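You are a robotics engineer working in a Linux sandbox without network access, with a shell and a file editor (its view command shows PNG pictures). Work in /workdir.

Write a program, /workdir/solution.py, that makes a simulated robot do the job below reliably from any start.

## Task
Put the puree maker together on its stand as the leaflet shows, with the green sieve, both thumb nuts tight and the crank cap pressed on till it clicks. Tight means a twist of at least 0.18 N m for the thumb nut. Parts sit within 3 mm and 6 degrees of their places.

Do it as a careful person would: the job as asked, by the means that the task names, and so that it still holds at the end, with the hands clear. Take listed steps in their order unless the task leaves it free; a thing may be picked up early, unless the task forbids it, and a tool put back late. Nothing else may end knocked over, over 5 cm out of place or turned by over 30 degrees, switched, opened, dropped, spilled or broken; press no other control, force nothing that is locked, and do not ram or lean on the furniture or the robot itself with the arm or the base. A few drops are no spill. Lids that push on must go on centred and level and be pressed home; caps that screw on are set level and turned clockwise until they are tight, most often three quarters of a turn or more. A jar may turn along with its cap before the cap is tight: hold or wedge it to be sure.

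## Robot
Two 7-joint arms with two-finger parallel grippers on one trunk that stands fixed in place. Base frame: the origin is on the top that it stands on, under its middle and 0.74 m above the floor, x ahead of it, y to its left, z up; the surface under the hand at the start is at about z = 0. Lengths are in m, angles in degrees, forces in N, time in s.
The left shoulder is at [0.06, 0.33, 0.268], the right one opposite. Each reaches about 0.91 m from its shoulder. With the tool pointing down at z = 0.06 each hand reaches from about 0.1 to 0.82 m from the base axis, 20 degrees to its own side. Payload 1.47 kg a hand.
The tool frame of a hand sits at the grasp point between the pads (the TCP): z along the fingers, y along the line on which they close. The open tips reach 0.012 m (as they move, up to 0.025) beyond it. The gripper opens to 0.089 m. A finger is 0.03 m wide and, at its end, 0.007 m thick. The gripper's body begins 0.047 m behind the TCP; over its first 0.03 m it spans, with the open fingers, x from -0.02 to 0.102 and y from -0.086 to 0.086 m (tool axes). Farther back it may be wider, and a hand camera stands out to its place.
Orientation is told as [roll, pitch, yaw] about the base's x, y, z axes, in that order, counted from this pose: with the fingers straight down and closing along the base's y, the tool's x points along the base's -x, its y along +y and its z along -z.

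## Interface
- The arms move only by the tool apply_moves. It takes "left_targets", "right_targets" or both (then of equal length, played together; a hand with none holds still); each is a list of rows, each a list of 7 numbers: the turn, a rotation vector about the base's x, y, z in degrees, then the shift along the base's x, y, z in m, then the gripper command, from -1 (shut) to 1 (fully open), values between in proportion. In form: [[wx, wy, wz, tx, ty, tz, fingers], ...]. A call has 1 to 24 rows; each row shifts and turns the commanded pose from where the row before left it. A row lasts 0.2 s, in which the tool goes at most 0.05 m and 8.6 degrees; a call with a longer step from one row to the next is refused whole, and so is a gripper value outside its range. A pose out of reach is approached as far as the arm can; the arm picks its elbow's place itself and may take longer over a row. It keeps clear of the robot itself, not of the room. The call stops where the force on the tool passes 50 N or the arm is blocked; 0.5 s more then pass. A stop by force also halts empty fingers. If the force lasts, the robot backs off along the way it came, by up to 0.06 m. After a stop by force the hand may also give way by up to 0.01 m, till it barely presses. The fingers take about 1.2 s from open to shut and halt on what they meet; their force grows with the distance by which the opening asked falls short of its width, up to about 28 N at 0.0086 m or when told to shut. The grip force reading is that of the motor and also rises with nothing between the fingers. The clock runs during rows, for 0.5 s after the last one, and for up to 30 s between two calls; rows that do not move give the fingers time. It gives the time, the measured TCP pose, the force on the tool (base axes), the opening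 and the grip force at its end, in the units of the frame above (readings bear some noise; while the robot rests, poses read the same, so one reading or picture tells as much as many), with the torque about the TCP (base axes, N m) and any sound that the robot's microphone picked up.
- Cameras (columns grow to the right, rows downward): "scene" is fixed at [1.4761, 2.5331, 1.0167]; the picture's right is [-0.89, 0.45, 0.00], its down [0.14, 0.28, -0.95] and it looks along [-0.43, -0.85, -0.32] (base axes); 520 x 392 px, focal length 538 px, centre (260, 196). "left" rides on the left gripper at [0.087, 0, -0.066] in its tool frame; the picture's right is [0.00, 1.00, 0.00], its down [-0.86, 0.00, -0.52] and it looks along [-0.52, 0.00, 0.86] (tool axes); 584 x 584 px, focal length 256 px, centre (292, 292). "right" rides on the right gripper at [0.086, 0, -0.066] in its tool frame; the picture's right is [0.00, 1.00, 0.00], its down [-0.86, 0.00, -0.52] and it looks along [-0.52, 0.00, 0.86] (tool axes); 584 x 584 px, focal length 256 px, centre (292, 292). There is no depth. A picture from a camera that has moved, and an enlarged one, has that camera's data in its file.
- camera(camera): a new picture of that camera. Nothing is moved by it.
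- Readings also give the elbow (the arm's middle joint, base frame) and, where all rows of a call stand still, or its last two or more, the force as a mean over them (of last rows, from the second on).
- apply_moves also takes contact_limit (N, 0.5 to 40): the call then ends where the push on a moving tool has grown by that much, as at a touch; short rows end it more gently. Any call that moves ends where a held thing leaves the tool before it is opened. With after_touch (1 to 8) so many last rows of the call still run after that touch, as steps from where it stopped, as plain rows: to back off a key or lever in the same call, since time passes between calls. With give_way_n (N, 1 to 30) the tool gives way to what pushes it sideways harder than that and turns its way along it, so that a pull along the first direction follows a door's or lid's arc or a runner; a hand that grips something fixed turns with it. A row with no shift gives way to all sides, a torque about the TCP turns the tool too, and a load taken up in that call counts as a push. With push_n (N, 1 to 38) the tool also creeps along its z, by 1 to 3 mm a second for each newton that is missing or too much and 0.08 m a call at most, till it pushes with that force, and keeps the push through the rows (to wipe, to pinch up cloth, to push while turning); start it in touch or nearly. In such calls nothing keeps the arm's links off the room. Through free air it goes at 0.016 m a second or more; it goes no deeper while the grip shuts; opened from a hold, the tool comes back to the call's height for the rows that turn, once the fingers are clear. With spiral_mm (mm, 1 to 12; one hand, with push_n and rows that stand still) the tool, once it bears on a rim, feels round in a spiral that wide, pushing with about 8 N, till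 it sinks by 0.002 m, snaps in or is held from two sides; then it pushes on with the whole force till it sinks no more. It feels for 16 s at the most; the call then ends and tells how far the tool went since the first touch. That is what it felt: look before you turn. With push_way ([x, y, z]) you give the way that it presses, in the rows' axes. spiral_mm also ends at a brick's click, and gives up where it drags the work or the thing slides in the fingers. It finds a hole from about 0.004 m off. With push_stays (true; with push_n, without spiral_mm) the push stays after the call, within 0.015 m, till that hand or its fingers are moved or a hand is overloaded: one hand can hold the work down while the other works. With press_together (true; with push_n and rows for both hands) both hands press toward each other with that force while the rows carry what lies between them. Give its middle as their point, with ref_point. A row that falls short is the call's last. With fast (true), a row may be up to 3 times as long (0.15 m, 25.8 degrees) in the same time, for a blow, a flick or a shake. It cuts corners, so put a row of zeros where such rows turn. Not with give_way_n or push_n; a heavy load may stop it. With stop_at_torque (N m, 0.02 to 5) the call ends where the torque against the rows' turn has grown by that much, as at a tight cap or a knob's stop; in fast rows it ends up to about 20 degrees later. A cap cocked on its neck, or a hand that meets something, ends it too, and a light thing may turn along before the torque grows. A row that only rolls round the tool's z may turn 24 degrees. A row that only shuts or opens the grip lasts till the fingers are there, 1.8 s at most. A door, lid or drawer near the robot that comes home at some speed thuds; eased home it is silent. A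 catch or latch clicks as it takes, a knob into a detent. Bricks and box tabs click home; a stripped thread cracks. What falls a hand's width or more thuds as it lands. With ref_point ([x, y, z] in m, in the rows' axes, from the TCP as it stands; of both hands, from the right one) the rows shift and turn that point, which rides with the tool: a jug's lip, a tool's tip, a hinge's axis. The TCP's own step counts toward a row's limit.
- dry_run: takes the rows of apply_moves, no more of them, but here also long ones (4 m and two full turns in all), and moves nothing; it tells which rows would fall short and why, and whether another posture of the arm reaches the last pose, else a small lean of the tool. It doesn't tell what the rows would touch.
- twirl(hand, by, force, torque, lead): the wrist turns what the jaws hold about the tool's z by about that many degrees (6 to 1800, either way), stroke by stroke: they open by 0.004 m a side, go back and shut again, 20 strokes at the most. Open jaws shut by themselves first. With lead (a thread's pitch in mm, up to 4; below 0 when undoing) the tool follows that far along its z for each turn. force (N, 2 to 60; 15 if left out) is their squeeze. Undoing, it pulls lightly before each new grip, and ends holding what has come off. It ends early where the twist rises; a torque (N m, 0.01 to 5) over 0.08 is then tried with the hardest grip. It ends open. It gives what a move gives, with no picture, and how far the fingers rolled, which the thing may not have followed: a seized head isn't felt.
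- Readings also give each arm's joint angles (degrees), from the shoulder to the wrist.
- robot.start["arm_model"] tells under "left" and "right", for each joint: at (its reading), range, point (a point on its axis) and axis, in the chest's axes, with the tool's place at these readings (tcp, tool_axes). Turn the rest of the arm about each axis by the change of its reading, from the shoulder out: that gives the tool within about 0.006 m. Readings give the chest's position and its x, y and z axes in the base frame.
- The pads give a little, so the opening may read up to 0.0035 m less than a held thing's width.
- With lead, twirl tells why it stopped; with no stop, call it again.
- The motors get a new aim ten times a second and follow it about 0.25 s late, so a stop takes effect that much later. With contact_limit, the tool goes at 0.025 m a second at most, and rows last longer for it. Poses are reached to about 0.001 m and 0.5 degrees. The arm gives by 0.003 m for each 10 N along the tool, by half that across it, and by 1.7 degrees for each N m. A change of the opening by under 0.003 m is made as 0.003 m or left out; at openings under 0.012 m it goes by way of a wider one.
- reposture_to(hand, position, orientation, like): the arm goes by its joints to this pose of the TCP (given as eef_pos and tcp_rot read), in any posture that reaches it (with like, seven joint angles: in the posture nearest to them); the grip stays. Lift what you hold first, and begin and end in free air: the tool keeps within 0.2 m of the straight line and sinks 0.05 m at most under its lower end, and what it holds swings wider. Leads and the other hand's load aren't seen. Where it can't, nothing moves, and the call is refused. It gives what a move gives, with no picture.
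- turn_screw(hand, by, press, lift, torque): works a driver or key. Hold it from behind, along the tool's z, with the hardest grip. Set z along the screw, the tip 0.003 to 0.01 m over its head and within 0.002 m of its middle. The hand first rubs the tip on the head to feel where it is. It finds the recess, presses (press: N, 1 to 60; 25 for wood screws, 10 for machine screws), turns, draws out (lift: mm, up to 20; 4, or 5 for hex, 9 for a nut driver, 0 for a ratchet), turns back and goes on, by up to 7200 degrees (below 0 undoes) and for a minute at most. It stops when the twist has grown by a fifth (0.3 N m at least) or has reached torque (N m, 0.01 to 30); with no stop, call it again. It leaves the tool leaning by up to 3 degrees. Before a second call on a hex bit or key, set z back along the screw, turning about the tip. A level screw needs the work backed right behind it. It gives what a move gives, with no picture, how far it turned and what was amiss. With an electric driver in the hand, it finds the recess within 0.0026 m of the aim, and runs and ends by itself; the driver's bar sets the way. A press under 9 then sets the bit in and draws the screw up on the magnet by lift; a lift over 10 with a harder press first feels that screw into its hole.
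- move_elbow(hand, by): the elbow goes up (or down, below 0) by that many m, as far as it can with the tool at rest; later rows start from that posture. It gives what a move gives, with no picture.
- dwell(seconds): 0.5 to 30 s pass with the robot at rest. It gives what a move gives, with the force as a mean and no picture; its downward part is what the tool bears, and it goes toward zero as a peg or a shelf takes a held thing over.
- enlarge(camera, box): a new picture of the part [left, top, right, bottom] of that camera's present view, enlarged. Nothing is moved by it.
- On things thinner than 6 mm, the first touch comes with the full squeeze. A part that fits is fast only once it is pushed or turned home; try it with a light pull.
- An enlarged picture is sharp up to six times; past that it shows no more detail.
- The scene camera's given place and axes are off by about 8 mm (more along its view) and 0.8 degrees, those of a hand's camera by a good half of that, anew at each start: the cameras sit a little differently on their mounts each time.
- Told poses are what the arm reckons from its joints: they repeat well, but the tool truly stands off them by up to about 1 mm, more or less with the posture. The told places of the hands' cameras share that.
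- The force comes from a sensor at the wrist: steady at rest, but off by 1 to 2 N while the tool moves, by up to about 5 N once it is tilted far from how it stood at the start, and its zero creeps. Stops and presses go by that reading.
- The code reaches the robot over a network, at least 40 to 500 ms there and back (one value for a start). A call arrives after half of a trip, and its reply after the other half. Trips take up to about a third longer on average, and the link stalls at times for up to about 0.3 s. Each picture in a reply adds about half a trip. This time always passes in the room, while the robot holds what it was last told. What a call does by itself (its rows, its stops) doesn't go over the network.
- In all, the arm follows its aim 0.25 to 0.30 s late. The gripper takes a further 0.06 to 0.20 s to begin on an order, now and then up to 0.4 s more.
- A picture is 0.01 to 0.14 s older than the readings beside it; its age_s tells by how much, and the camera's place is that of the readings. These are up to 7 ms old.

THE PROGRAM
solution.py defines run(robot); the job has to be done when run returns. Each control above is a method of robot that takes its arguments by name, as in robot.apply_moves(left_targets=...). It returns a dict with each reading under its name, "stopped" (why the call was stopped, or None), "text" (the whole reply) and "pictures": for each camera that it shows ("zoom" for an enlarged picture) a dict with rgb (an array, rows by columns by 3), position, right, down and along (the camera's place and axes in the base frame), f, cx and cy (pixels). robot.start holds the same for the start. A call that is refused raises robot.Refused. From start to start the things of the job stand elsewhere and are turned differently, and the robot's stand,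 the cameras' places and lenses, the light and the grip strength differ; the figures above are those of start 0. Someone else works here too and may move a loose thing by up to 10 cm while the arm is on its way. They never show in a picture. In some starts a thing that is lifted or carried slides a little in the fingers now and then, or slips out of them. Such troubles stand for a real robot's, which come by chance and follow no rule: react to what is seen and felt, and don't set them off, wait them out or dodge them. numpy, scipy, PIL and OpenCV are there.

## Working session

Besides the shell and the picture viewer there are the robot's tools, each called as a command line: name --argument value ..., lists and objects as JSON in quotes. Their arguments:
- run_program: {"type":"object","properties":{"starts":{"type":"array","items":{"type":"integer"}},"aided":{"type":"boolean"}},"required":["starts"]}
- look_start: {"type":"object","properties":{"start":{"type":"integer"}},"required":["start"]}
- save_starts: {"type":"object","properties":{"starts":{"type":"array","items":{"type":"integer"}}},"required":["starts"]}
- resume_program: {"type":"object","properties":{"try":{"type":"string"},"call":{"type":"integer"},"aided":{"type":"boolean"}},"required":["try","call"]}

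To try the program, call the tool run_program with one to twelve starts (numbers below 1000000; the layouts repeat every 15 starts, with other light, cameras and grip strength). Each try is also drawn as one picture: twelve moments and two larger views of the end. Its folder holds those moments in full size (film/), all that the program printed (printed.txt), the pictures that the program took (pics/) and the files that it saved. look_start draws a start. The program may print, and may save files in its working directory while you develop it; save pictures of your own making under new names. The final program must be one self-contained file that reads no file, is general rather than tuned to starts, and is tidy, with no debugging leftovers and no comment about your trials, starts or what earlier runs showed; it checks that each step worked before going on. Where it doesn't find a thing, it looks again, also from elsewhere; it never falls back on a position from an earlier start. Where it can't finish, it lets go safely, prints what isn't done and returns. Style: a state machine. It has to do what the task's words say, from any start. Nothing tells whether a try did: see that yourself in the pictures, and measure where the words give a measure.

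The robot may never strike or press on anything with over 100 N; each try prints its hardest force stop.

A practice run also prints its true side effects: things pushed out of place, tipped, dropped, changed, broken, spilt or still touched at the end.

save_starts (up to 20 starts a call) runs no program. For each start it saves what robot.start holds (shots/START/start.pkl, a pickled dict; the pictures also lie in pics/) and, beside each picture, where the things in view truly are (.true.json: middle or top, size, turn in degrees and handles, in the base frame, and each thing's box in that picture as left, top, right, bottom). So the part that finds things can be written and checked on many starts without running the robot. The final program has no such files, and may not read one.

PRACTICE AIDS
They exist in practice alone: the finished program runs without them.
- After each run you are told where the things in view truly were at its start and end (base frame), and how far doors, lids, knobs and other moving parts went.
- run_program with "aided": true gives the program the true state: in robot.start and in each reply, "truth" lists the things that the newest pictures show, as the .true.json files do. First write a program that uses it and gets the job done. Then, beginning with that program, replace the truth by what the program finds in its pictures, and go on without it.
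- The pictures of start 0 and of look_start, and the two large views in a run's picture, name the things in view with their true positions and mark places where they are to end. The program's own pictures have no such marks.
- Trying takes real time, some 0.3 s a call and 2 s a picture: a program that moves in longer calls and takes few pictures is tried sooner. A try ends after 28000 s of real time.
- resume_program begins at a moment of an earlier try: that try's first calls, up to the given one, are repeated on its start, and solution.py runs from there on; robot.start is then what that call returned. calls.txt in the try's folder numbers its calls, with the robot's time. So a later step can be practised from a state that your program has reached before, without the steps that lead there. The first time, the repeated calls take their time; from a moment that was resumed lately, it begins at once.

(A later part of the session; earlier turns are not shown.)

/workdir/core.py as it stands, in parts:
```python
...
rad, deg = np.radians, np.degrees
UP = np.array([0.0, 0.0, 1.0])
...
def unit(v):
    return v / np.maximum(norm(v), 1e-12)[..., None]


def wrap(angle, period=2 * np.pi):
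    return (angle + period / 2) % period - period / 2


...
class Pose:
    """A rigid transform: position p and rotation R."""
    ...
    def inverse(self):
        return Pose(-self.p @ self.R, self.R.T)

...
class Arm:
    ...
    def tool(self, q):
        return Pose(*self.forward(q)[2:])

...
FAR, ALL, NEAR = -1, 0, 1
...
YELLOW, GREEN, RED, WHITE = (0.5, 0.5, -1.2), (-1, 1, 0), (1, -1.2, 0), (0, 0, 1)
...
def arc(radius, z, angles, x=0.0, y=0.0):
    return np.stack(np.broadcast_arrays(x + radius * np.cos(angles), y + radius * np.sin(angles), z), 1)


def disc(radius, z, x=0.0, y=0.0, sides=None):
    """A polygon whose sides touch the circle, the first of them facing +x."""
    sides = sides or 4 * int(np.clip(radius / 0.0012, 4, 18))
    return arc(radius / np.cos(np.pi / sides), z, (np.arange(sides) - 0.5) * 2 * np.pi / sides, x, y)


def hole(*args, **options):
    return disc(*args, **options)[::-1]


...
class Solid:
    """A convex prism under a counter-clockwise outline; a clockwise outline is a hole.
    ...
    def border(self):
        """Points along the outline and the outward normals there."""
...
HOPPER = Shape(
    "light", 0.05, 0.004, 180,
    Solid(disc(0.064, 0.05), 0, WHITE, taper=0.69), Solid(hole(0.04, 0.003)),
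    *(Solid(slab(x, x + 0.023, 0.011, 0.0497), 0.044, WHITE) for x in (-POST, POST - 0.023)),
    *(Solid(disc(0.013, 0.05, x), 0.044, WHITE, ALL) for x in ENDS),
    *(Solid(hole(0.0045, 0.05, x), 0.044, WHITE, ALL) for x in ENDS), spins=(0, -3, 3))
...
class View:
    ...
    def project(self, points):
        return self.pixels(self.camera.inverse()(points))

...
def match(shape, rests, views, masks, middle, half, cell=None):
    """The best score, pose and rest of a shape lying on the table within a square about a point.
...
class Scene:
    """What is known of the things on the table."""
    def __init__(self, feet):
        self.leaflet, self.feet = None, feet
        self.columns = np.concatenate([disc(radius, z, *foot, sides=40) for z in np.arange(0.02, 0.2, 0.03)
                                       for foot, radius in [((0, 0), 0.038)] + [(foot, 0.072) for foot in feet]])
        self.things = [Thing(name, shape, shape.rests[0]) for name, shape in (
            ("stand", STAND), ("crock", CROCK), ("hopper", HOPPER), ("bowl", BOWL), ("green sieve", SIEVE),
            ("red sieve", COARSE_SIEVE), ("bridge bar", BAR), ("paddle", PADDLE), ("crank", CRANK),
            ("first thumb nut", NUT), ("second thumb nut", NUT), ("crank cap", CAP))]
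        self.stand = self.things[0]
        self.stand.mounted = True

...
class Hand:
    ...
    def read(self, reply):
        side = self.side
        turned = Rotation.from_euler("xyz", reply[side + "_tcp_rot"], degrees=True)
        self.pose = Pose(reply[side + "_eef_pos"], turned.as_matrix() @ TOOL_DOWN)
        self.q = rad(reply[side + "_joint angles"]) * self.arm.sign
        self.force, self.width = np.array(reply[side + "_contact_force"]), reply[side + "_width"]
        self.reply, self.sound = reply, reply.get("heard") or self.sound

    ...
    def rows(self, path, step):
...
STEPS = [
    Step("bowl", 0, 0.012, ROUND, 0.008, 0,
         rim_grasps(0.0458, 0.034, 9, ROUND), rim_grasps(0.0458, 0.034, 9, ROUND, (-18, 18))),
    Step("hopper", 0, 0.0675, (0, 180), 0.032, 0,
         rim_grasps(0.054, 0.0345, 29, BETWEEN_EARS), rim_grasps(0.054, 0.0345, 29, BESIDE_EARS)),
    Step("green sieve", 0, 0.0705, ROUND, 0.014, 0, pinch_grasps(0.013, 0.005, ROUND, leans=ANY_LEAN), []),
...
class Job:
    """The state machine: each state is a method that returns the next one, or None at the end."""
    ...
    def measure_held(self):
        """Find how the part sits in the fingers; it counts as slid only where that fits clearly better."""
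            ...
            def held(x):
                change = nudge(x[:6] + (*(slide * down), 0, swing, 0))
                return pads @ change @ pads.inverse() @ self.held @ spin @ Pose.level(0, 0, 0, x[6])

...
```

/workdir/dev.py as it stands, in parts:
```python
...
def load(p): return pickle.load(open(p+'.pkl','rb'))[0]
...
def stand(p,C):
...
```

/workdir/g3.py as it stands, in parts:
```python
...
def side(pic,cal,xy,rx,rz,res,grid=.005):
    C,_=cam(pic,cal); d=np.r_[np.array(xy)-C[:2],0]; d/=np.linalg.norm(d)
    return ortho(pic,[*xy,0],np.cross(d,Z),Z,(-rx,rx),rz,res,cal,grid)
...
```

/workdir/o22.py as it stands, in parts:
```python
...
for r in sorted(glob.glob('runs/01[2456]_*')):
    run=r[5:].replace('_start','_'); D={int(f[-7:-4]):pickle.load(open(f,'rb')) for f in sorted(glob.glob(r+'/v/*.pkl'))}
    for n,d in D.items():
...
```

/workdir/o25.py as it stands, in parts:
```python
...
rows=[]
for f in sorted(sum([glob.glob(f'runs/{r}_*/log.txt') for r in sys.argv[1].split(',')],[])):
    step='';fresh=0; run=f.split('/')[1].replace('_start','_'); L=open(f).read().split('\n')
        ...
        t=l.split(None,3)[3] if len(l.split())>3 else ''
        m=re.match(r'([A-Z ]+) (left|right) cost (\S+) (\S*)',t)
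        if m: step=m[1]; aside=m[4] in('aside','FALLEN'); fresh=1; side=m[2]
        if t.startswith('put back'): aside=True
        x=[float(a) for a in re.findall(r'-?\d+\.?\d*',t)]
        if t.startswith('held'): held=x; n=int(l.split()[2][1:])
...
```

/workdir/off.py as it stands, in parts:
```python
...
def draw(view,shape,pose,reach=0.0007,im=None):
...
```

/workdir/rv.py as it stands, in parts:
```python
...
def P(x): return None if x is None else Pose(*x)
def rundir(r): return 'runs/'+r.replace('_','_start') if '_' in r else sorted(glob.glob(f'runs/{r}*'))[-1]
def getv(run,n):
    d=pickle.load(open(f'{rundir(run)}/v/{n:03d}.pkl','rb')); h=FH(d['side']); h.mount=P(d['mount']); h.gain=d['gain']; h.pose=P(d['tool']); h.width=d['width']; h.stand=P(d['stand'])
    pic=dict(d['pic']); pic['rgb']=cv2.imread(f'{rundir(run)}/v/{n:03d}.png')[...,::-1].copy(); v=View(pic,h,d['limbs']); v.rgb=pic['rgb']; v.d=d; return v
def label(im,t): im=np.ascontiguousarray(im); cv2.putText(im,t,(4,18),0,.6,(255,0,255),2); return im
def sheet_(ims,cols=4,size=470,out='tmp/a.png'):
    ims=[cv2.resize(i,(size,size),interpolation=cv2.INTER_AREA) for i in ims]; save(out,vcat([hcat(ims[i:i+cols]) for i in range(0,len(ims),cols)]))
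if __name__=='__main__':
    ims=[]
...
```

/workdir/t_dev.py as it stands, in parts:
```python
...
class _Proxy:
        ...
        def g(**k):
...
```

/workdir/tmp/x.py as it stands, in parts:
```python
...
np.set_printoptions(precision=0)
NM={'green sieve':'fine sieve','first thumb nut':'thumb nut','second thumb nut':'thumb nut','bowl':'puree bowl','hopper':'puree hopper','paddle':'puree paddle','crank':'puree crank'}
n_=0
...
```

```bash
cd /workdir && for p in HOPPER BOWL "BRIDGE BAR"; do echo $p; python3 o25.py 021,024 "$p" 2>&1 | cut -c1-200; done; for p in "GREEN SIEVE" PADDLE CRANK "FIRST THUMB NUT" "CRANK CAP"; do echo $p; python3 o25.py 020,021,024 "$p" | awk '/sp/{a++} END{print a+0, NR}'; done
```

```text
HOPPER
021_45  L0  l way -91 cam-1 q0.75 n4 touch[ 0.4  0.3 -0.1] 
024_105 L0  l way-104 cam-1 q0.57 n22 touch[ 0.3  0.3 -1.5] 
024_120 L0  l way-105 cam-1 q0.55 n22 touch[ 0.2 -0.6 -0.6] 
021_46  L1  l way -75 cam+1 q0.79 n4 touch[-0.2  0.2 -0.6] 
021_47  L2  l way  76 cam+1 q0.67 n22 touch[ 0.6 -0.3 -0.9] 
021_49  L4  l way-105 cam-1 q0.78 n4 touch[-0.1  0.2 -0.7] 
021_50  L5  l way  75 cam+1 q0.80 n4 touch[-0.2 -0.5 -0.4] 
021_51  L6  l way-105 cam-1 q0.77 n4 touch[-0.3  0.3 -0.6] 
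021_52  L7  l way -76 cam-1 q0.88 n4 touch[ 0.8  0.6 -1. ] 
024_112 L7  l way -75 cam-1 q0.83 n4 touch[-0.3  0.7 -0.2] 
021_53  L8  l way -89 cam+1 q0.85 n4 touch[ 0.   0.3 -0.5] 
024_115 L10 r way 107 cam-1 q0.65 n22 touch[ 0.1  0.2 -0.7] 
021_41  L11 l way  74 cam+1 q0.76 n4 touch[-1.  -0.7 -1.3] 
021_56  L11 l way  74 cam+1 q0.62 n22 touch[ 0.1 -1.  -0.8] 
024_116 L11 l way  75 cam+1 q0.76 n4 touch[ 0.2 -0.3 -1.3] 
024_117 L12 r way -89 cam-1 q0.60 n22 touch[0.  1.1 0.9] 
024_118 L13 l way-105 cam+1 q0.91 n4 touch[-0.1  0.7 -0.2] 
024_119 L14 l way  75 cam+1 q0.60 n22 touch[-0.2 -0.6 -2.3] 
021_46  L1  l way -76 cam-1 q0.71 n22 touch[-0.3  0.5 24.1] sp[-2.4  1.6 -0.7]
021_46  L1  r way -87 cam+1 q0.70 n22 touch[-1.1  0.1 27.2] sp[-0.9  0.2 21.6]
021_46  L1  r way -90 cam-1 q0.72 n4 touch[ 1.5  1.8 31.7] sp[ 0.1 -1.2  9.2]
024_121 L1  r way -91 cam-1 q0.75 n4 touch[-0.8 -2.2 28. ] sp[  0.2  -0.5 -10.2]
024_122 L2  l way  78 cam+1 q0.70 n4 touch[-0.9 -1.4 25.6] sp[-1.  -1.3  3.1]
024_122 L2  l way  79 cam-1 q0.78 n22 touch[ 0.5  0.  30.2] sp[ 0.8  6.4 -7.6]
021_52  L7  r way -87 cam+1 q0.74 n4 touch[-1.4  0.2 26.6] sp[-1.7 -0.3  5.3]
024_112 L7  r way -89 cam+1 q0.79 n4 touch[-1.5 -0.4 29.4] sp[-2.5  0.9  5.8]
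024_113 L8  l way -89 cam+1 q0.87 n4 touch[-0.6  1.1 27.9] sp[-0.9  1.  -9.1]
021_54  L9  l way  75 cam+1 q0.35 n22 touch[-0.7  0.8 21.8] sp[-0.2  2.3 12.2]
021_54  L9  r way-108 cam-1 q0.44 n22 touch[ 1.4 -0.  22.9] sp[  1.5  -0.2 -10.8]
021_54  L9  r way-110 cam+1 q0.72 n22 touch[ 2.3  0.1 14.9] sp[  1.4  -3.  -21.2]
024_114 L9  l way  74 cam+1 q0.51 n22 touch[-0.  -1.  22.2] sp[ -0.1  -1.2 -12.2]
024_114 L9  r way-104 cam+1 q0.72 n4 touch[-0.7  1.2 30.2] sp[-1.5  0.3  7.3]
021_57  L12 r way -92 cam-1 q0.81 n4 touch[ 2.5  1.1 29. ] sp[ 3.   2.3 -3.5]
024_117 L12 r way -89 cam+1 q0.74 n4 touch[-0.6 -0.6 27.8] sp[-1.2  0.2  5.2]
BOWL
021_45  L0  l way -13 cam+1 q0.90 n2 touch[-0.2 -0.3  0.1] 
024_105 L0  l way -13 cam+1 q1.00 n2 touch[-0.4 -0.  -0.4] 
024_120 L0  l way -13 cam+1 q1.00 n2 touch[-0.1 -0.  -0.2] 
021_46  L1  r way  72 cam+1 q0.84 n8 touch[-0.6 -0.9 -0.5] 
024_121 L1  r way  75 cam+1 q1.00 n2 touch[0.3 0.6 0.1] 
021_47  L2  l way  32 cam-1 q0.96 n2 touch[-0.3 -0.1 -0.5] 
021_49  L4  r way  29 cam+1 q1.00 n2 touch[ 0.5  0.9 -0.3] 
021_50  L5  l way  75 cam+1 q0.97 n2 touch[ 0.3 -0.1 -0.1] 
021_51  L6  l way-119 cam+1 q0.90 n2 touch[-0.2 -0.5 -0.5] 
021_52  L7  l way  43 cam+1 q0.88 n2 touch[-0.9  0.3  0.1] 
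021_53  L8  l way-120 cam+1 q0.96 n2 touch[-0.5  0.2 -0.4] 
024_113 L8  l way-119 cam+1 q0.90 n2 touch[-0.5  0.1  0.1] 
021_54  L9  l way   0 cam+1 q0.97 n2 touch[1.1 0.2 0. ] 
024_114 L9  l way  -0 cam+1 q1.00 n2 touch[ 0.4  0.2 -0.1] 
024_115 L10 l way   0 cam+1 q1.00 n2 touch[-0.5  0.4 -0.6] 
021_41  L11 r way 106 cam-1 q0.89 n2 touch[ 0.2  0.1 -0.4] 
021_56  L11 r way 122 cam+1 q0.93 n2 touch[ 1.1 -0.5 -0.1] 
024_116 L11 r way 102 cam+1 q0.90 n2 touch[-0.3  0.7 -1.4] 
021_57  L12 r way  17 cam+1 q0.96 n2 touch[-1.  -0.  -0.5] 
024_118 L13 l way -74 cam+1 q1.00 n2 touch[-0.5  0.  -0.5] 
024_119 L14 l way   1 cam+1 q1.00 n2 touch[ 0.3  0.3 -0.4] 
024_122 L2  l way  30 cam-1 q0.96 n2 touch[0.4 0.1 5.4] sp[ 0.5  3.1 -1. ]
024_112 L7  l way  43 cam+1 q1.00 n2 touch[ 0.3 -0.6  5.5] sp[-1.2  2.3 -0.8]
024_117 L12 l way  -2 cam+1 q0.92 n2 touch[-0.1  0.1  5. ] sp[-1.7  0.6 -0.9]
BRIDGE BAR
021_45  L0  l way   1 cam-1 q0.73 n2 touch[-0.   0.1  1.3] 
024_105 L0  l way  -0 cam-1 q0.74 n2 touch[0.1 0.7 1.2] 
024_120 L0  l way   0 cam-1 q0.67 n32 touch[-0.   0.8  1.1] 
021_47  L2  l way  -0 cam-1 q0.61 n32 touch[-0.2  0.9  0.4] 
021_49  L4  r way 180 cam-1 q0.75 n2 touch[ 0.  -1.2  1.1] 
021_50  L5  l way   1 cam+1 q0.80 n2 touch[ 0.  -0.5 -0.2] 
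021_51  L6  r way 178 cam+1 q0.65 n32 touch[-0.2 -1.2  1.3] 
021_53  L8  l way 180 cam+1 q0.56 n32 touch[-0.4  0.1  0.6] 
024_113 L8  l way 179 cam+1 q0.49 n32 touch[-0.4 -0.6  1. ] 
024_115 L10 l way-180 cam-1 q0.69 n32 touch[-0.3  0.2  0.6] 
024_116 L11 l way-180 cam+1 q0.54 n32 touch[0.3 0.6 0.4] 
024_118 L13 l way-180 cam+1 q0.72 n2 touch[-0.3  0.1  0.8] 
024_119 L14 l way  -0 cam+1 q0.65 n32 touch[-0.1 -0.2 -0. ] 
021_46  L1  r way  -2 cam-1 q0.61 n32 touch[ 0.8  2.1 25. ] sp[0.2 2.5 0.3]
024_121 L1  r way  -2 cam+1 q0.60 n32 touch[ 0.6 -0.2 24.1] sp[2.3 0.3 0.3]
021_52  L7  r way-177 cam-1 q0.83 n2 touch[ 0.2  1.3 23.4] sp[-0.1  2.5  0.1]
024_112 L7  r way-178 cam-1 q0.60 n32 touch[-1.5  1.3 24.5] sp[-2.3  1.7  1.5]
021_54  L9  r way  -3 cam+1 q0.74 n2 touch[1.8 1.2 5.2] sp[ 3.3  3.  -1.8]
024_114 L9  r way  -1 cam+1 q0.47 n32 touch[-0.1  1.8 22.4] sp[1.1 3.7 1.5]
021_41  L11 l way  -0 cam+1 q0.82 n2 touch[-0.  -0.2 23.2] sp[-1.  -1.8 -0.7]
021_56  L11 l way   0 cam+1 q0.75 n2 touch[ 0.  -0.2 23.4] sp[-0.4 -1.4  0.2]
021_57  L12 r way 180 cam-1 q0.74 n2 touch[ 2.2  0.2 19.3] sp[ 4.   1.  -0.2]
024_117 L12 r way-178 cam-1 q0.74 n2 touch[-1.1  0.8 23.8] sp[-0.5  2.3 -1.7]
GREEN SIEVE
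2 34
PADDLE
3 35
CRANK
4 32
FIRST THUMB NUT
11 34
CRANK CAP
6 32
```

```bash
cd /workdir && cat > o26.py <<'E'
# check residuals and final seated tool offsets in the stand frame, by hand and stand place
from rv import *
import re,collections
np.set_printoptions(precision=2)
D=collections.defaultdict(list); C=collections.defaultdict(list)
for f in sorted(sum([glob.glob(f'runs/{r}_*/log.txt') for r in sys.argv[1].split(',')],[])):
    run=f.split('/')[1].replace('_start','_'); L=open(f).read().split('\n'); first=0
    for i,l in enumerate(L):
        t=l.split(None,3)[3] if len(l.split())>3 else ''
        m=re.match(r'([A-Z ]+) (left|right) cost (\S+) (\S*)',t)
        if m: step=m[1]; aside=m[4] in('aside','FALLEN'); side=m[2]; first=1
        x=[float(a) for a in re.findall(r'-?\d+\.?\d*',t)]
        if t.startswith('cal '): 
            place=(round(x[6]/50)*50,round(x[7]/100)*100); C[place,t.split()[1]].append(x[6:8]+[x[9]%90])
        if t.startswith('check') and first and x[-1]>.55:
            first=0; n=int(l.split()[2][1:]); d=pickle.load(open(f'{rundir(run)}/v/{n:03d}.pkl','rb')); g=P(d['goal']); s=P(d['stand'])
            D[place,side,step].append(g.R@np.array(x[:3]))
for k in sorted(C): print(k,len(C[k]),np.mean(C[k],0),np.std(C[k],0))
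for k in sorted(D):
    if len(D[k])>2: print(k,len(D[k]),np.mean(D[k],0),np.std(D[k],0))
E
python3 o26.py 020,021,024; grep -h -o '"name": "[a-z ]*stand[^}]*' shots/1/pics/000_scene.true.json | head -2
```

```text
((200, 100), 'left') 3 [180.07 105.47   0.1 ] [0.25 0.54 0.08]
((200, 100), 'right') 3 [180.3  105.1    0.17] [1.21 0.57 0.12]
((250, 100), 'left') 2 [230.35 105.05  44.9 ] [ 0.15  0.05 44.9 ]
((250, 100), 'right') 2 [229.35 105.45   0.35] [0.55 0.85 0.15]
((250, 200), 'left') 1 [230.  204.6  89.8] [0. 0. 0.]
((250, 200), 'right') 1 [230.7 205.5  89.9] [0. 0. 0.]
((300, -200), 'left') 12 [ 300.67 -187.48   45.07] [0.5  0.44 0.23]
((300, -200), 'right') 12 [ 300.7  -187.19   44.91] [0.98 0.94 0.17]
((300, 200), 'left') 18 [307.51 194.27  45.04] [0.55 0.67 0.2 ]
((300, 200), 'right') 18 [307.57 194.43  45.04] [1.14 1.11 0.27]
((200, 100), 'left', 'BOWL') 3 [-0.21 -1.44 -1.97] [0.4  0.24 0.21]
((200, 100), 'left', 'CRANK') 3 [0.2  0.32 0.02] [0.16 0.62 0.61]
((200, 100), 'left', 'CRANK CAP') 3 [0.53 0.07 0.72] [0.29 0.4  0.12]
((200, 100), 'left', 'FIRST THUMB NUT') 3 [ 0.18  0.13 -0.48] [0.09 0.34 0.25]
((200, 100), 'left', 'GREEN SIEVE') 3 [ 0.53 -0.27  0.36] [0.41 0.32 0.29]
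((200, 100), 'left', 'HOPPER') 3 [ 0.35 -0.18  0.29] [0.19 0.45 0.42]
((200, 100), 'left', 'SECOND THUMB NUT') 3 [ 0.11  0.27 -0.57] [0.35 0.16 0.3 ]
((300, -200), 'left', 'BOWL') 6 [ 0.02 -0.83  0.03] [0.6  1.41 0.98]
((300, -200), 'left', 'FIRST THUMB NUT') 6 [ 0.18  0.08 -0.65] [0.34 0.66 0.44]
((300, -200), 'left', 'GREEN SIEVE') 6 [-0.76 -0.74 -0.07] [0.6  0.48 0.74]
((300, -200), 'left', 'HOPPER') 8 [ 0.29 -0.04  0.32] [0.22 0.44 0.21]
((300, -200), 'right', 'BOWL') 6 [ 0.2   0.26 -1.01] [0.73 0.69 0.67]
((300, -200), 'right', 'BRIDGE BAR') 4 [0.09 0.12 0.8 ] [0.62 0.55 0.51]
((300, -200), 'right', 'CRANK') 11 [-0.39 -0.49 -0.56] [0.74 0.69 0.78]
((300, -200), 'right', 'CRANK CAP') 12 [-0.2  -0.01  0.69] [0.73 0.49 0.29]
((300, -200), 'right', 'FIRST THUMB NUT') 6 [-0.06 -0.11 -0.15] [0.17 0.25 0.48]
((300, -200), 'right', 'GREEN SIEVE') 6 [-0.31  0.43 -0.07] [1.48 0.92 0.7 ]
((300, -200), 'right', 'HOPPER') 4 [-0.01 -0.31  0.16] [0.26 0.54 0.21]
((300, -200), 'right', 'SECOND THUMB NUT') 12 [ 0.08  0.03 -0.38] [0.34 0.27 0.13]
((300, 200), 'left', 'BOWL') 14 [ 1.22 -0.24 -0.44] [0.79 0.77 0.53]
((300, 200), 'left', 'BRIDGE BAR') 10 [ 0.21 -0.22  0.66] [0.37 0.37 0.31]
((300, 200), 'left', 'CRANK') 8 [ 0.04 -0.02 -0.52] [0.23 0.53 0.28]
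((300, 200), 'left', 'CRANK CAP') 4 [ 0.47 -0.4   0.77] [0.24 0.4  0.15]
((300, 200), 'left', 'FIRST THUMB NUT') 16 [-0.01  0.01 -0.05] [0.44 0.36 0.38]
((300, 200), 'left', 'GREEN SIEVE') 16 [ 0.24 -0.89 -0.86] [1.3  1.33 0.42]
((300, 200), 'left', 'HOPPER') 13 [ 0.27 -0.16  0.14] [0.46 0.53 0.23]
((300, 200), 'left', 'PADDLE') 4 [ 0.09 -0.86  0.58] [0.25 0.62 0.53]
((300, 200), 'left', 'SECOND THUMB NUT') 8 [-0.25  0.33 -0.28] [0.3  0.45 0.27]
((300, 200), 'right', 'BOWL') 3 [-0.66 -0.48 -0.98] [0.76 0.34 0.91]
((300, 200), 'right', 'CRANK') 6 [-0.36 -0.13  0.07] [0.35 0.62 0.54]
((300, 200), 'right', 'CRANK CAP') 10 [0.28 0.37 0.82] [0.67 0.72 0.3 ]
((300, 200), 'right', 'HOPPER') 3 [-0.52  0.25 -0.05] [0.79 0.61 0.39]
((300, 200), 'right', 'SECOND THUMB NUT') 8 [-0.02 -0.03 -0.5 ] [0.53 0.59 0.17]
```

```bash
cd /workdir && cat > o27.py <<'E'
# in-hand estimate minus truth (stand-relative) at the first 'seat' view
from rv import *
import re,core
np.set_printoptions(precision=1,sign=' ',floatmode='fixed')
core.note=lambda *a:None
NAME={'hopper':'puree hopper','bridge bar':'bridge bar','bowl':'puree bowl'}
def refit(v,step):
    j=Job.__new__(Job); j.hand=v.hand; j.hand.look=lambda *a:v; j.held=P(v.d['held']); j.scene=Scene([(0,0)]); j.todo=[next(s for s in STEPS if s.name==step)]
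    j.measure_held(); return j.held
def true_stand(run):
    pts=[]
    for f in sorted(glob.glob(rundir(run)+'/v/*.pkl'))[-12:]:
        T=pickle.load(open(f,'rb'))['truth'] or []
        nuts=[t['centre'] for t in T if t['name']=='thumb nut' and abs(t['centre'][2]-.134)<.002]
        if len(nuts)==2: pts.append(np.mean(nuts,0))
        pts+=[t['centre'] for t in T if t['name'] in('bridge bar','puree hopper','crank cap') and t['centre'][2]>.09 and t['centre'][2]<.161]
    return np.mean(pts,0)*(1,1,0) if pts else None
if __name__=='__main__':
  step=sys.argv[2]; rows=[]
  for f in sorted(sum([glob.glob(f'runs/{r}_*/log.txt') for r in sys.argv[1].split(',')],[])):
    cur='';fresh=0; run=f.split('/')[1].replace('_start','_'); L=open(f).read().split('\n'); S=true_stand(run)
    if S is None: continue
    for i,l in enumerate(L):
        t=l.split(None,3)[3] if len(l.split())>3 else ''
        m=re.match(r'([A-Z ]+) (left|right) cost (\S+) (\S*)',t)
        if m: cur=m[1].lower(); aside=m[4] in('aside','FALLEN'); fresh=1; side=m[2]
        if t.startswith('put back'): aside=True
        x=[float(a) for a in re.findall(r'-?\d+\.?\d*',t)]
        if t.startswith('held'): held=x; n=int(l.split()[2][1:])
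        if t.startswith('touch') and cur==step and not aside and fresh:
            fresh=0; v=getv(run,n); g=P(v.d['goal']); H=refit(v,step); est=v.tool@H
            T=[t for t in v.d['truth'] if t['name']==NAME[step]]
            if not T: continue
            T=T[0]; h=T['size'][2]/2; e=(est((0,0,h))-v.hand.stand.p)-(np.array(T['centre'])-S)
            tl=H.inverse(); cam=(tl@Pose((.087,0,0))).p-tl.p; a=g.R@unit(cam*(1,1,0)); b=np.cross(UP,a); 
            if step!='bridge bar': b=b*np.sign(b@g.R@tl.p)
            rows.append((side,x[2]>2,f"{run:7s} {side[0]} q{held[1]:.2f} err(cam,out,z){np.array([e@a,e@b,e[2]])*1000} yaw {deg(wrap(est.yaw-rad(T['yaw']),np.pi)):4.1f} tilt {deg(est.tilt):.1f}/{T['tilt']} touch{np.array([x[:3]@a,x[:3]@b,x[2]])} standerr{(v.hand.stand.p-S)[:2]*1000}"))
  for r in sorted(rows): print(r[2])
E
python3 o27.py 020,021,024 hopper; python3 o27.py 021,024 "bridge bar"
```

```text
020_31  l q0.58 err(cam,out,z)[ 0.1  1.0 -0.0] yaw -0.4 tilt 0.6/1 touch[ 0.3 -0.0 -0.4] standerr[-0.8 -0.5]
020_32  l q0.71 err(cam,out,z)[-0.8  0.3 -0.3] yaw  0.2 tilt 0.5/0 touch[ 0.0 -0.6 -1.1] standerr[ 0.1  0.1]
020_34  l q0.89 err(cam,out,z)[-0.4  0.6 -0.1] yaw -0.2 tilt 0.5/1 touch[ 0.2 -0.1 -0.4] standerr[-0.1 -0.4]
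020_35  l q0.74 err(cam,out,z)[ 0.5  0.6 -1.0] yaw  0.6 tilt 0.8/0 touch[ 0.1 -0.2 -2.2] standerr[-0.3 -0.4]
020_36  l q0.54 err(cam,out,z)[-0.0  0.8 -0.4] yaw  0.6 tilt 0.7/1 touch[ 0.2  0.1 -1.1] standerr[-0.0 -0.2]
020_38  l q0.90 err(cam,out,z)[-0.9 -1.3  0.5] yaw  0.4 tilt 0.6/0 touch[ 0.0 -0.9 -0.5] standerr[ 0.0  0.8]
020_43  l q0.71 err(cam,out,z)[-0.6  1.3  1.9] yaw  0.2 tilt 1.1/1 touch[-0.4  0.9  1.0] standerr[ 0.5  0.1]
020_44  l q0.80 err(cam,out,z)[ 0.1 -0.3 -0.4] yaw  0.0 tilt 0.4/0 touch[ 0.5 -0.3 -1.3] standerr[ 0.6  0.1]
020_48  l q0.75 err(cam,out,z)[-0.1 -1.0  0.2] yaw -0.2 tilt 0.8/1 touch[-0.7 -0.4  0.5] standerr[-0.3 -0.4]
021_41  l q0.76 err(cam,out,z)[ 0.2  0.2 -0.6] yaw  0.1 tilt 0.8/1 touch[-0.8 -0.9 -1.3] standerr[ 0.6 -0.9]
021_45  l q0.75 err(cam,out,z)[-0.3  0.5 -1.0] yaw  0.2 tilt 0.6/1 touch[-0.4 -0.3 -0.1] standerr[-0.3  0.6]
021_46  l q0.79 err(cam,out,z)[-0.4  1.2 -0.3] yaw  0.9 tilt 0.7/1 touch[-0.1 -0.3 -0.6] standerr[-0.0 -0.7]
021_47  l q0.67 err(cam,out,z)[-0.2  0.4  0.6] yaw  0.1 tilt 0.4/0 touch[ 0.7 -0.2 -0.9] standerr[-0.3  0.4]
021_49  l q0.78 err(cam,out,z)[ 0.5  0.5 -0.1] yaw  0.1 tilt 0.6/0 touch[ 0.2 -0.2 -0.7] standerr[-0.6  0.3]
021_50  l q0.80 err(cam,out,z)[ 0.4  0.8  0.3] yaw -0.4 tilt 0.5/1 touch[-0.1 -0.6 -0.4] standerr[ 0.1  0.6]
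021_51  l q0.77 err(cam,out,z)[-0.2 -0.5 -0.7] yaw  0.0 tilt 0.8/1 touch[ 0.4 -0.2 -0.6] standerr[ 1.3 -0.1]
021_52  l q0.88 err(cam,out,z)[-0.1 -0.3 -0.7] yaw -0.1 tilt 0.2/0 touch[-0.9 -0.4 -1.0] standerr[ 0.5 -0.3]
021_53  l q0.85 err(cam,out,z)[-0.6 -0.6  0.2] yaw -0.6 tilt 0.7/1 touch[ 0.0 -0.3 -0.5] standerr[-0.4 -0.1]
021_56  l q0.62 err(cam,out,z)[ 0.2 -0.8 -1.1] yaw -1.1 tilt 0.7/1 touch[ 0.4 -0.9 -0.8] standerr[ 0.3 -0.5]
024_105 l q0.57 err(cam,out,z)[-1.0  1.3 -0.6] yaw  0.2 tilt 0.6/0 touch[-0.2 -0.4 -1.5] standerr[-0.8  0.5]
024_112 l q0.83 err(cam,out,z)[-0.3 -0.8 -0.2] yaw -0.5 tilt 0.6/1 touch[ 0.0 -0.8 -0.2] standerr[ 0.0 -0.7]
024_116 l q0.76 err(cam,out,z)[-0.6 -0.2 -1.2] yaw -0.1 tilt 0.5/1 touch[ 0.2 -0.3 -1.3] standerr[ 0.8 -0.1]
024_118 l q0.91 err(cam,out,z)[ 0.1 -0.3 -0.6] yaw  0.2 tilt 1.5/2 touch[-0.2 -0.7 -0.2] standerr[ 0.2 -0.0]
024_119 l q0.60 err(cam,out,z)[ 0.6  0.6  0.4] yaw  0.2 tilt 0.4/1 touch[-0.1 -0.6 -2.3] standerr[-0.1  0.1]
024_120 l q0.55 err(cam,out,z)[ 0.4  0.4 -0.2] yaw -0.0 tilt 0.8/1 touch[-0.4  0.5 -0.6] standerr[-0.1  0.1]
020_35  l q0.67 err(cam,out,z)[ 0.3 -3.0 -1.9] yaw -0.4 tilt 0.7/0 touch[ 0.4 -0.3 27.4] standerr[-0.3 -0.4]
021_46  l q0.71 err(cam,out,z)[-0.1 -2.6 -1.3] yaw -0.2 tilt 1.4/1 touch[ 0.2 -0.5 24.1] standerr[-0.0 -0.7]
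021_54  l q0.35 err(cam,out,z)[-1.8 -0.7 21.5] yaw -0.9 tilt 0.0/11 touch[-0.8  0.6 21.8] standerr[ 0.0 -0.5]
024_113 l q0.87 err(cam,out,z)[-0.2 -0.8 -0.7] yaw -0.7 tilt 0.8/1 touch[-0.6 -1.1 27.9] standerr[-0.2 -0.4]
024_114 l q0.51 err(cam,out,z)[-0.5 -1.5 -1.5] yaw  0.1 tilt 0.9/1 touch[ 0.2 -1.0 22.2] standerr[ 0.0 -0.6]
024_122 l q0.70 err(cam,out,z)[ 1.9  7.2 -1.0] yaw  0.6 tilt 0.6/0 touch[-0.6 -1.5 25.6] standerr[-4.2  7.2]
024_122 l q0.78 err(cam,out,z)[ 1.0  4.9  0.3] yaw  1.7 tilt 2.2/1 touch[-0.5  0.1 30.2] standerr[-4.2  7.2]
020_37  r q0.75 err(cam,out,z)[-0.5 -0.9  0.5] yaw -0.1 tilt 0.9/1 touch[ 0.5  0.3  0.5] standerr[-0.4 -0.1]
024_115 r q0.65 err(cam,out,z)[ 0.2 -1.2  0.3] yaw -0.7 tilt 1.4/1 touch[-0.2  0.1 -0.7] standerr[ 0.4  0.8]
024_117 r q0.60 err(cam,out,z)[-0.1 -0.5 -0.1] yaw  0.9 tilt 0.8/1 touch[-0.0 -1.1  0.9] standerr[ 0.5  0.7]
020_40  r q0.77 err(cam,out,z)[-0.6 -0.6 -0.2] yaw -0.7 tilt 0.6/0 touch[-0.2  0.8 29.2] standerr[ 0.4  1.2]
021_46  r q0.70 err(cam,out,z)[-0.2 -4.6 -2.0] yaw  0.7 tilt 2.4/1 touch[-1.1 -0.2 27.2] standerr[ 1.4  0.7]
021_46  r q0.72 err(cam,out,z)[-0.2 -0.5  0.0] yaw -0.4 tilt 0.7/1 touch[-1.5 -1.7 31.7] standerr[ 1.4  0.7]
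021_52  r q0.74 err(cam,out,z)[-1.6 -1.4  0.7] yaw -0.8 tilt 0.7/1 touch[-1.4 -0.2 26.6] standerr[ 0.3  1.4]
021_54  r q0.44 err(cam,out,z)[-0.6 -1.2 -0.9] yaw  0.7 tilt 0.4/1 touch[-1.3 -0.4 22.9] standerr[-0.7 -1.7]
021_54  r q0.72 err(cam,out,z)[ 0.2 -4.6 -2.8] yaw  2.2 tilt 1.5/1 touch[ 2.1 -0.8 14.9] standerr[-0.7 -1.7]
021_57  r q0.81 err(cam,out,z)[-0.8 -1.9 -0.4] yaw -0.5 tilt 0.5/0 touch[-2.5 -1.1 29.0] standerr[ 1.8 -0.8]
024_112 r q0.79 err(cam,out,z)[-0.1 -1.5  0.8] yaw -0.4 tilt 0.5/1 touch[-1.5  0.4 29.4] standerr[-0.2  1.5]
024_114 r q0.72 err(cam,out,z)[-0.3 -0.0  0.8] yaw -1.8 tilt 0.9/2 touch[-1.0 -1.1 30.2] standerr[ 0.7 -0.8]
024_117 r q0.74 err(cam,out,z)[ 0.4 -1.7  0.4] yaw -1.1 tilt 0.9/1 touch[-0.6  0.6 27.8] standerr[ 0.5  0.7]
024_121 r q0.75 err(cam,out,z)[-0.2 -1.7 -0.5] yaw  0.7 tilt 0.5/1 touch[  0.7   2.2  28.0] standerr[-0.5 -0.8]
021_45  l q0.73 err(cam,out,z)[-0.6  0.2  0.5] yaw -0.3 tilt 0.2/0 touch[ 0.0 -0.1  1.3] standerr[-0.3  0.6]
021_47  l q0.61 err(cam,out,z)[-0.8 -0.4 -0.2] yaw  0.2 tilt 0.7/0 touch[ 0.2 -0.9  0.4] standerr[-0.3  0.4]
021_50  l q0.80 err(cam,out,z)[-0.5  0.3 -0.1] yaw -0.2 tilt 0.5/0 touch[ 0.0 -0.5 -0.2] standerr[ 0.1  0.6]
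021_53  l q0.56 err(cam,out,z)[-0.0  0.6 -0.2] yaw  0.1 tilt 0.3/0 touch[-0.5  0.1  0.6] standerr[-0.4 -0.1]
024_105 l q0.74 err(cam,out,z)[-0.5 -0.9  0.6] yaw  0.4 tilt 0.1/0 touch[-0.1 -0.7  1.2] standerr[-0.8  0.5]
024_113 l q0.49 err(cam,out,z)[-0.1 -1.2 -0.9] yaw -0.2 tilt 1.0/0 touch[-0.4 -0.6  1.0] standerr[-0.2 -0.4]
024_115 l q0.69 err(cam,out,z)[ 0.6 -0.6  0.3] yaw  0.5 tilt 0.3/0 touch[ 0.3 -0.2  0.6] standerr[-0.3 -0.1]
024_116 l q0.54 err(cam,out,z)[ 0.6 -0.7 -0.7] yaw -0.3 tilt 0.6/0 touch[ 0.2  0.6  0.4] standerr[ 0.8 -0.1]
024_118 l q0.72 err(cam,out,z)[ 0.0 -0.3 -0.1] yaw -0.2 tilt 0.2/0 touch[-0.3  0.1  0.8] standerr[ 0.2 -0.0]
024_119 l q0.65 err(cam,out,z)[-0.3 -0.5 -0.1] yaw -0.2 tilt 0.1/0 touch[-0.1 -0.2 -0.0] standerr[-0.1  0.1]
024_120 l q0.67 err(cam,out,z)[ 0.8  0.0  0.4] yaw  0.2 tilt 0.5/0 touch[ 0.0 -0.8  1.1] standerr[-0.1  0.1]
021_41  l q0.82 err(cam,out,z)[-0.0 -0.7  0.1] yaw  0.1 tilt 0.3/0 touch[-0.0 -0.2 23.2] standerr[ 0.6 -0.9]
021_56  l q0.75 err(cam,out,z)[-0.3 -0.3  0.5] yaw  0.3 tilt 0.3/0 touch[ 0.0 -0.2 23.4] standerr[ 0.3 -0.5]
021_49  r q0.75 err(cam,out,z)[-0.6 -0.3 -0.1] yaw  0.2 tilt 0.5/0 touch[-0.0  1.2  1.1] standerr[-1.0 -0.4]
021_51  r q0.65 err(cam,out,z)[ 0.4  0.7  0.7] yaw -0.6 tilt 0.1/0 touch[-0.2 -1.2  1.3] standerr[-0.6  1.1]
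021_46  r q0.61 err(cam,out,z)[ 0.9  0.4 -0.7] yaw  0.3 tilt 1.0/0 touch[-0.8 -2.1 25.0] standerr[ 1.4  0.7]
021_52  r q0.83 err(cam,out,z)[-0.4 -0.8 -0.1] yaw  0.4 tilt 0.2/0 touch[-0.2 -1.3 23.4] standerr[ 0.3  1.4]
021_54  r q0.74 err(cam,out,z)[-0.1 -0.4  0.2] yaw  0.4 tilt 0.4/0 touch[ 1.8  1.2  5.2] standerr[-0.7 -1.7]
021_57  r q0.74 err(cam,out,z)[-0.0  0.1  0.0] yaw  0.1 tilt 0.1/0 touch[-2.2 -0.2 19.3] standerr[ 1.8 -0.8]
024_112 r q0.60 err(cam,out,z)[ 0.1  0.4  0.6] yaw -0.2 tilt 1.7/2 touch[ 1.5 -1.3 24.5] standerr[-0.2  1.5]
024_114 r q0.47 err(cam,out,z)[ 1.4 -0.7  0.6] yaw  0.1 tilt 5.2/3 touch[-0.1  1.8 22.4] standerr[ 0.7 -0.8]
024_117 r q0.74 err(cam,out,z)[-1.2 -0.9 -0.0] yaw -0.0 tilt 0.2/0 touch[ 1.1 -0.8 23.8] standerr[ 0.5  0.7]
024_121 r q0.60 err(cam,out,z)[ 0.9  0.5  0.3] yaw -0.3 tilt 0.3/0 touch[ 0.6 -0.2 24.1] standerr[-0.5 -0.8]
```

```bash
cd /workdir && cat > o28.py <<'E'
# hopper in-hand fit variants against the truth
from o27 import *
import copy as _c
def cases(runs,step):
    out=[]
    for f in sorted(sum([glob.glob(f'runs/{r}_*/log.txt') for r in runs],[])):
        run=f.split('/')[1].replace('_start','_'); S=true_stand(run)
        if S is None or run=='024_122': continue
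        for p in sorted(glob.glob(rundir(run)+'/v/*.pkl')):
            d=pickle.load(open(p,'rb'))
            if d['step']==step and d['fn']==['measure_held','seat'] and d['goal'][0][2]>.01 and d['truth']:
                T=[t for t in d['truth'] if t['name']==NAME[step]]
                if T and T[0]['centre'][2]>.05: out.append((run,int(p[-7:-4]),S,T[0]))
    return out
def error(v,H,S,T):
    g=P(v.d['goal']); est=v.tool@H; e=(est((0,0,T['size'][2]/2))-v.hand.stand.p)-(np.array(T['centre'])-S)
    tl=H.inverse(); cam=(tl@Pose((.087,0,0))).p-tl.p; a=g.R@unit(cam*(1,1,0)); b=np.cross(UP,a); b=b*np.sign(b@g.R@tl.p)
    return np.r_[np.array([e@a,e@b,e[2]])*1000,deg(wrap(est.yaw-rad(T['yaw']),np.pi)) if 'hopper' in T['name'] else 0,deg(est.tilt)-T['tilt']]
if __name__=='__main__':
    C=cases(['020','021','024'],'hopper'); pickle.dump(C,open('tmp/hc.pkl','wb')); print(len(C))
    ims=[]
    for run,n,S,T in C:
        v=getv(run,n); H=refit(v,'hopper'); e=error(v,H,S,T)
        if abs(e[1])>1.6 and len(ims)<6:
            im=draw(v,HOPPER,v.tool@H)
            for r,z,c in((.035,.003,(255,0,0)),(.044,0,(255,128,0)),(.0612,.05,(0,160,0))):
                for p in v.project((v.tool@H)(arc(r,z,np.linspace(0,6.28,90)))): cv2.circle(im,tuple(np.round(p*4).astype(int)),4,c,-1,cv2.LINE_AA,2)
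            ims.append(label(im,f'{run} {n} {e}'))
    sheet_(ims,3,600)
E
python3 o28.py
```

```text
59
```

View /workdir/tmp/a.png

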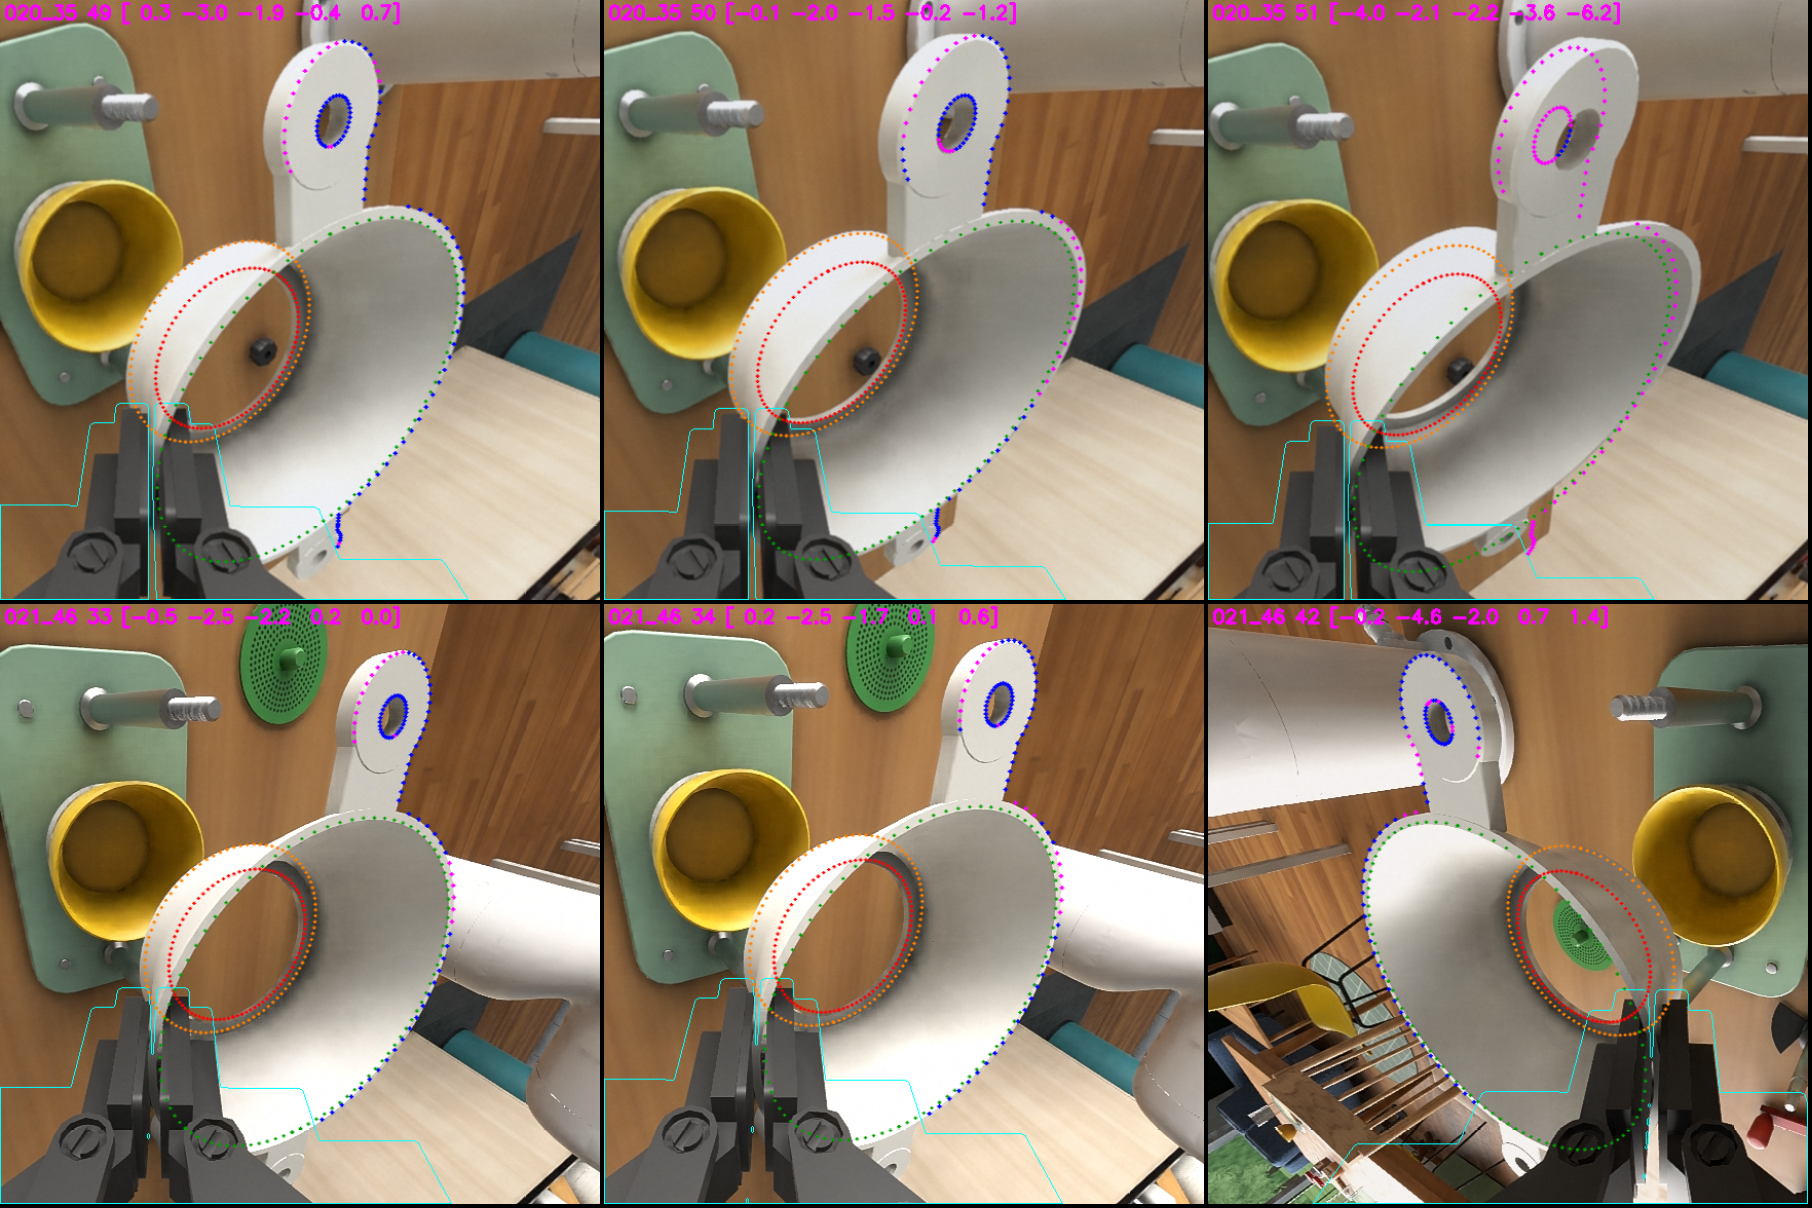

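```bash
cd /workdir && cat > o29.py <<'E'
from o28 import *
from multiprocessing import Pool
C=pickle.load(open('tmp/hc.pkl','rb'))
base=[a.copy() for a in (HOPPER.points,HOPPER.normals,HOPPER.tones,HOPPER.sides)]
def setlines(lines):
    a=[list(b) for b in base]
    for s in lines:
        p,n=s.border(); a[0]+=list(p); a[1]+=list(n); a[2]+=[s.tone]*len(p); a[3]+=[[s.rim]]*len(p)
    HOPPER.points,HOPPER.normals,HOPPER.tones,HOPPER.sides=[np.array(x,float) for x in a]
V={'base':[],'foot':[Solid(disc(.044,0.),0,WHITE,NEAR)],'inner':[Solid(hole(.0612,.05),0,WHITE,FAR)],'ledge':[Solid(hole(.035,0.),0,WHITE,NEAR)]}
V['foot+inner']=V['foot']+V['inner']; V['all']=V['foot+inner']+V['ledge']; V['inner+ledge']=V['inner']+V['ledge']
def one(a):
    k,(run,n,S,T)=a; setlines(V[k]); v=getv(run,n); q=[0]; core.note=lambda *a:q.__setitem__(0,a[2])
    H=refit(v,'hopper'); return np.r_[error(v,H,S,T),q[0]]
if __name__=='__main__':
    np.set_printoptions(precision=2)
    with Pool(8) as p:
        for k in V:
            E=np.array(p.map(one,[(k,c) for c in C if c[3]['tilt']<5]))
            print(f'{k:12s} mean',E.mean(0),'sd',E.std(0),'p90',np.percentile(abs(E),90,0))
E
nproc; time python3 o29.py
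```

```text
2
base         mean [-0.21 -0.92  1.14 -0.03  0.06  0.00] sd [  0.47   1.53  11.51   0.64   0.52   0.00] p90 [ 0.79  3.11  1.89  0.93  0.70  0.00]
foot         mean [ 0.01 -0.68  1.07  0.05 -0.01  0.00] sd [  0.49   1.52  11.52   0.77   0.59   0.00] p90 [ 0.76  3.01  1.77  0.98  0.82  0.00]
inner        mean [-0.15 -0.90  1.06  0.14  0.04  0.00] sd [  0.47   1.53  11.51   0.54   0.50   0.00] p90 [ 0.76  3.12  1.68  0.85  0.75  0.00]
ledge        mean [-0.15 -0.69  1.24 -0.00 -0.06  0.00] sd [  0.45   1.34  11.48   0.80   0.59   0.00] p90 [ 0.70  2.48  1.63  1.20  0.89  0.00]
foot+inner   mean [-0.03 -0.58  1.14  0.13 -0.02  0.00] sd [  0.50   1.47  11.50   0.56   0.54   0.00] p90 [ 0.78  2.64  1.62  0.86  0.80  0.00]
all          mean [-0.09 -0.60  1.17  0.14 -0.04  0.00] sd [  0.46   1.36  11.50   0.55   0.48   0.00] p90 [ 0.70  2.51  1.83  0.86  0.74  0.00]
inner+ledge  mean [-0.14 -0.62  1.25  0.10 -0.04  0.00] sd [  0.45   1.32  11.48   0.65   0.52   0.00] p90 [ 0.81  1.96  1.40  0.87  0.79  0.00]
real	0m41.277s
user	1m19.626s
sys	0m1.271s
```

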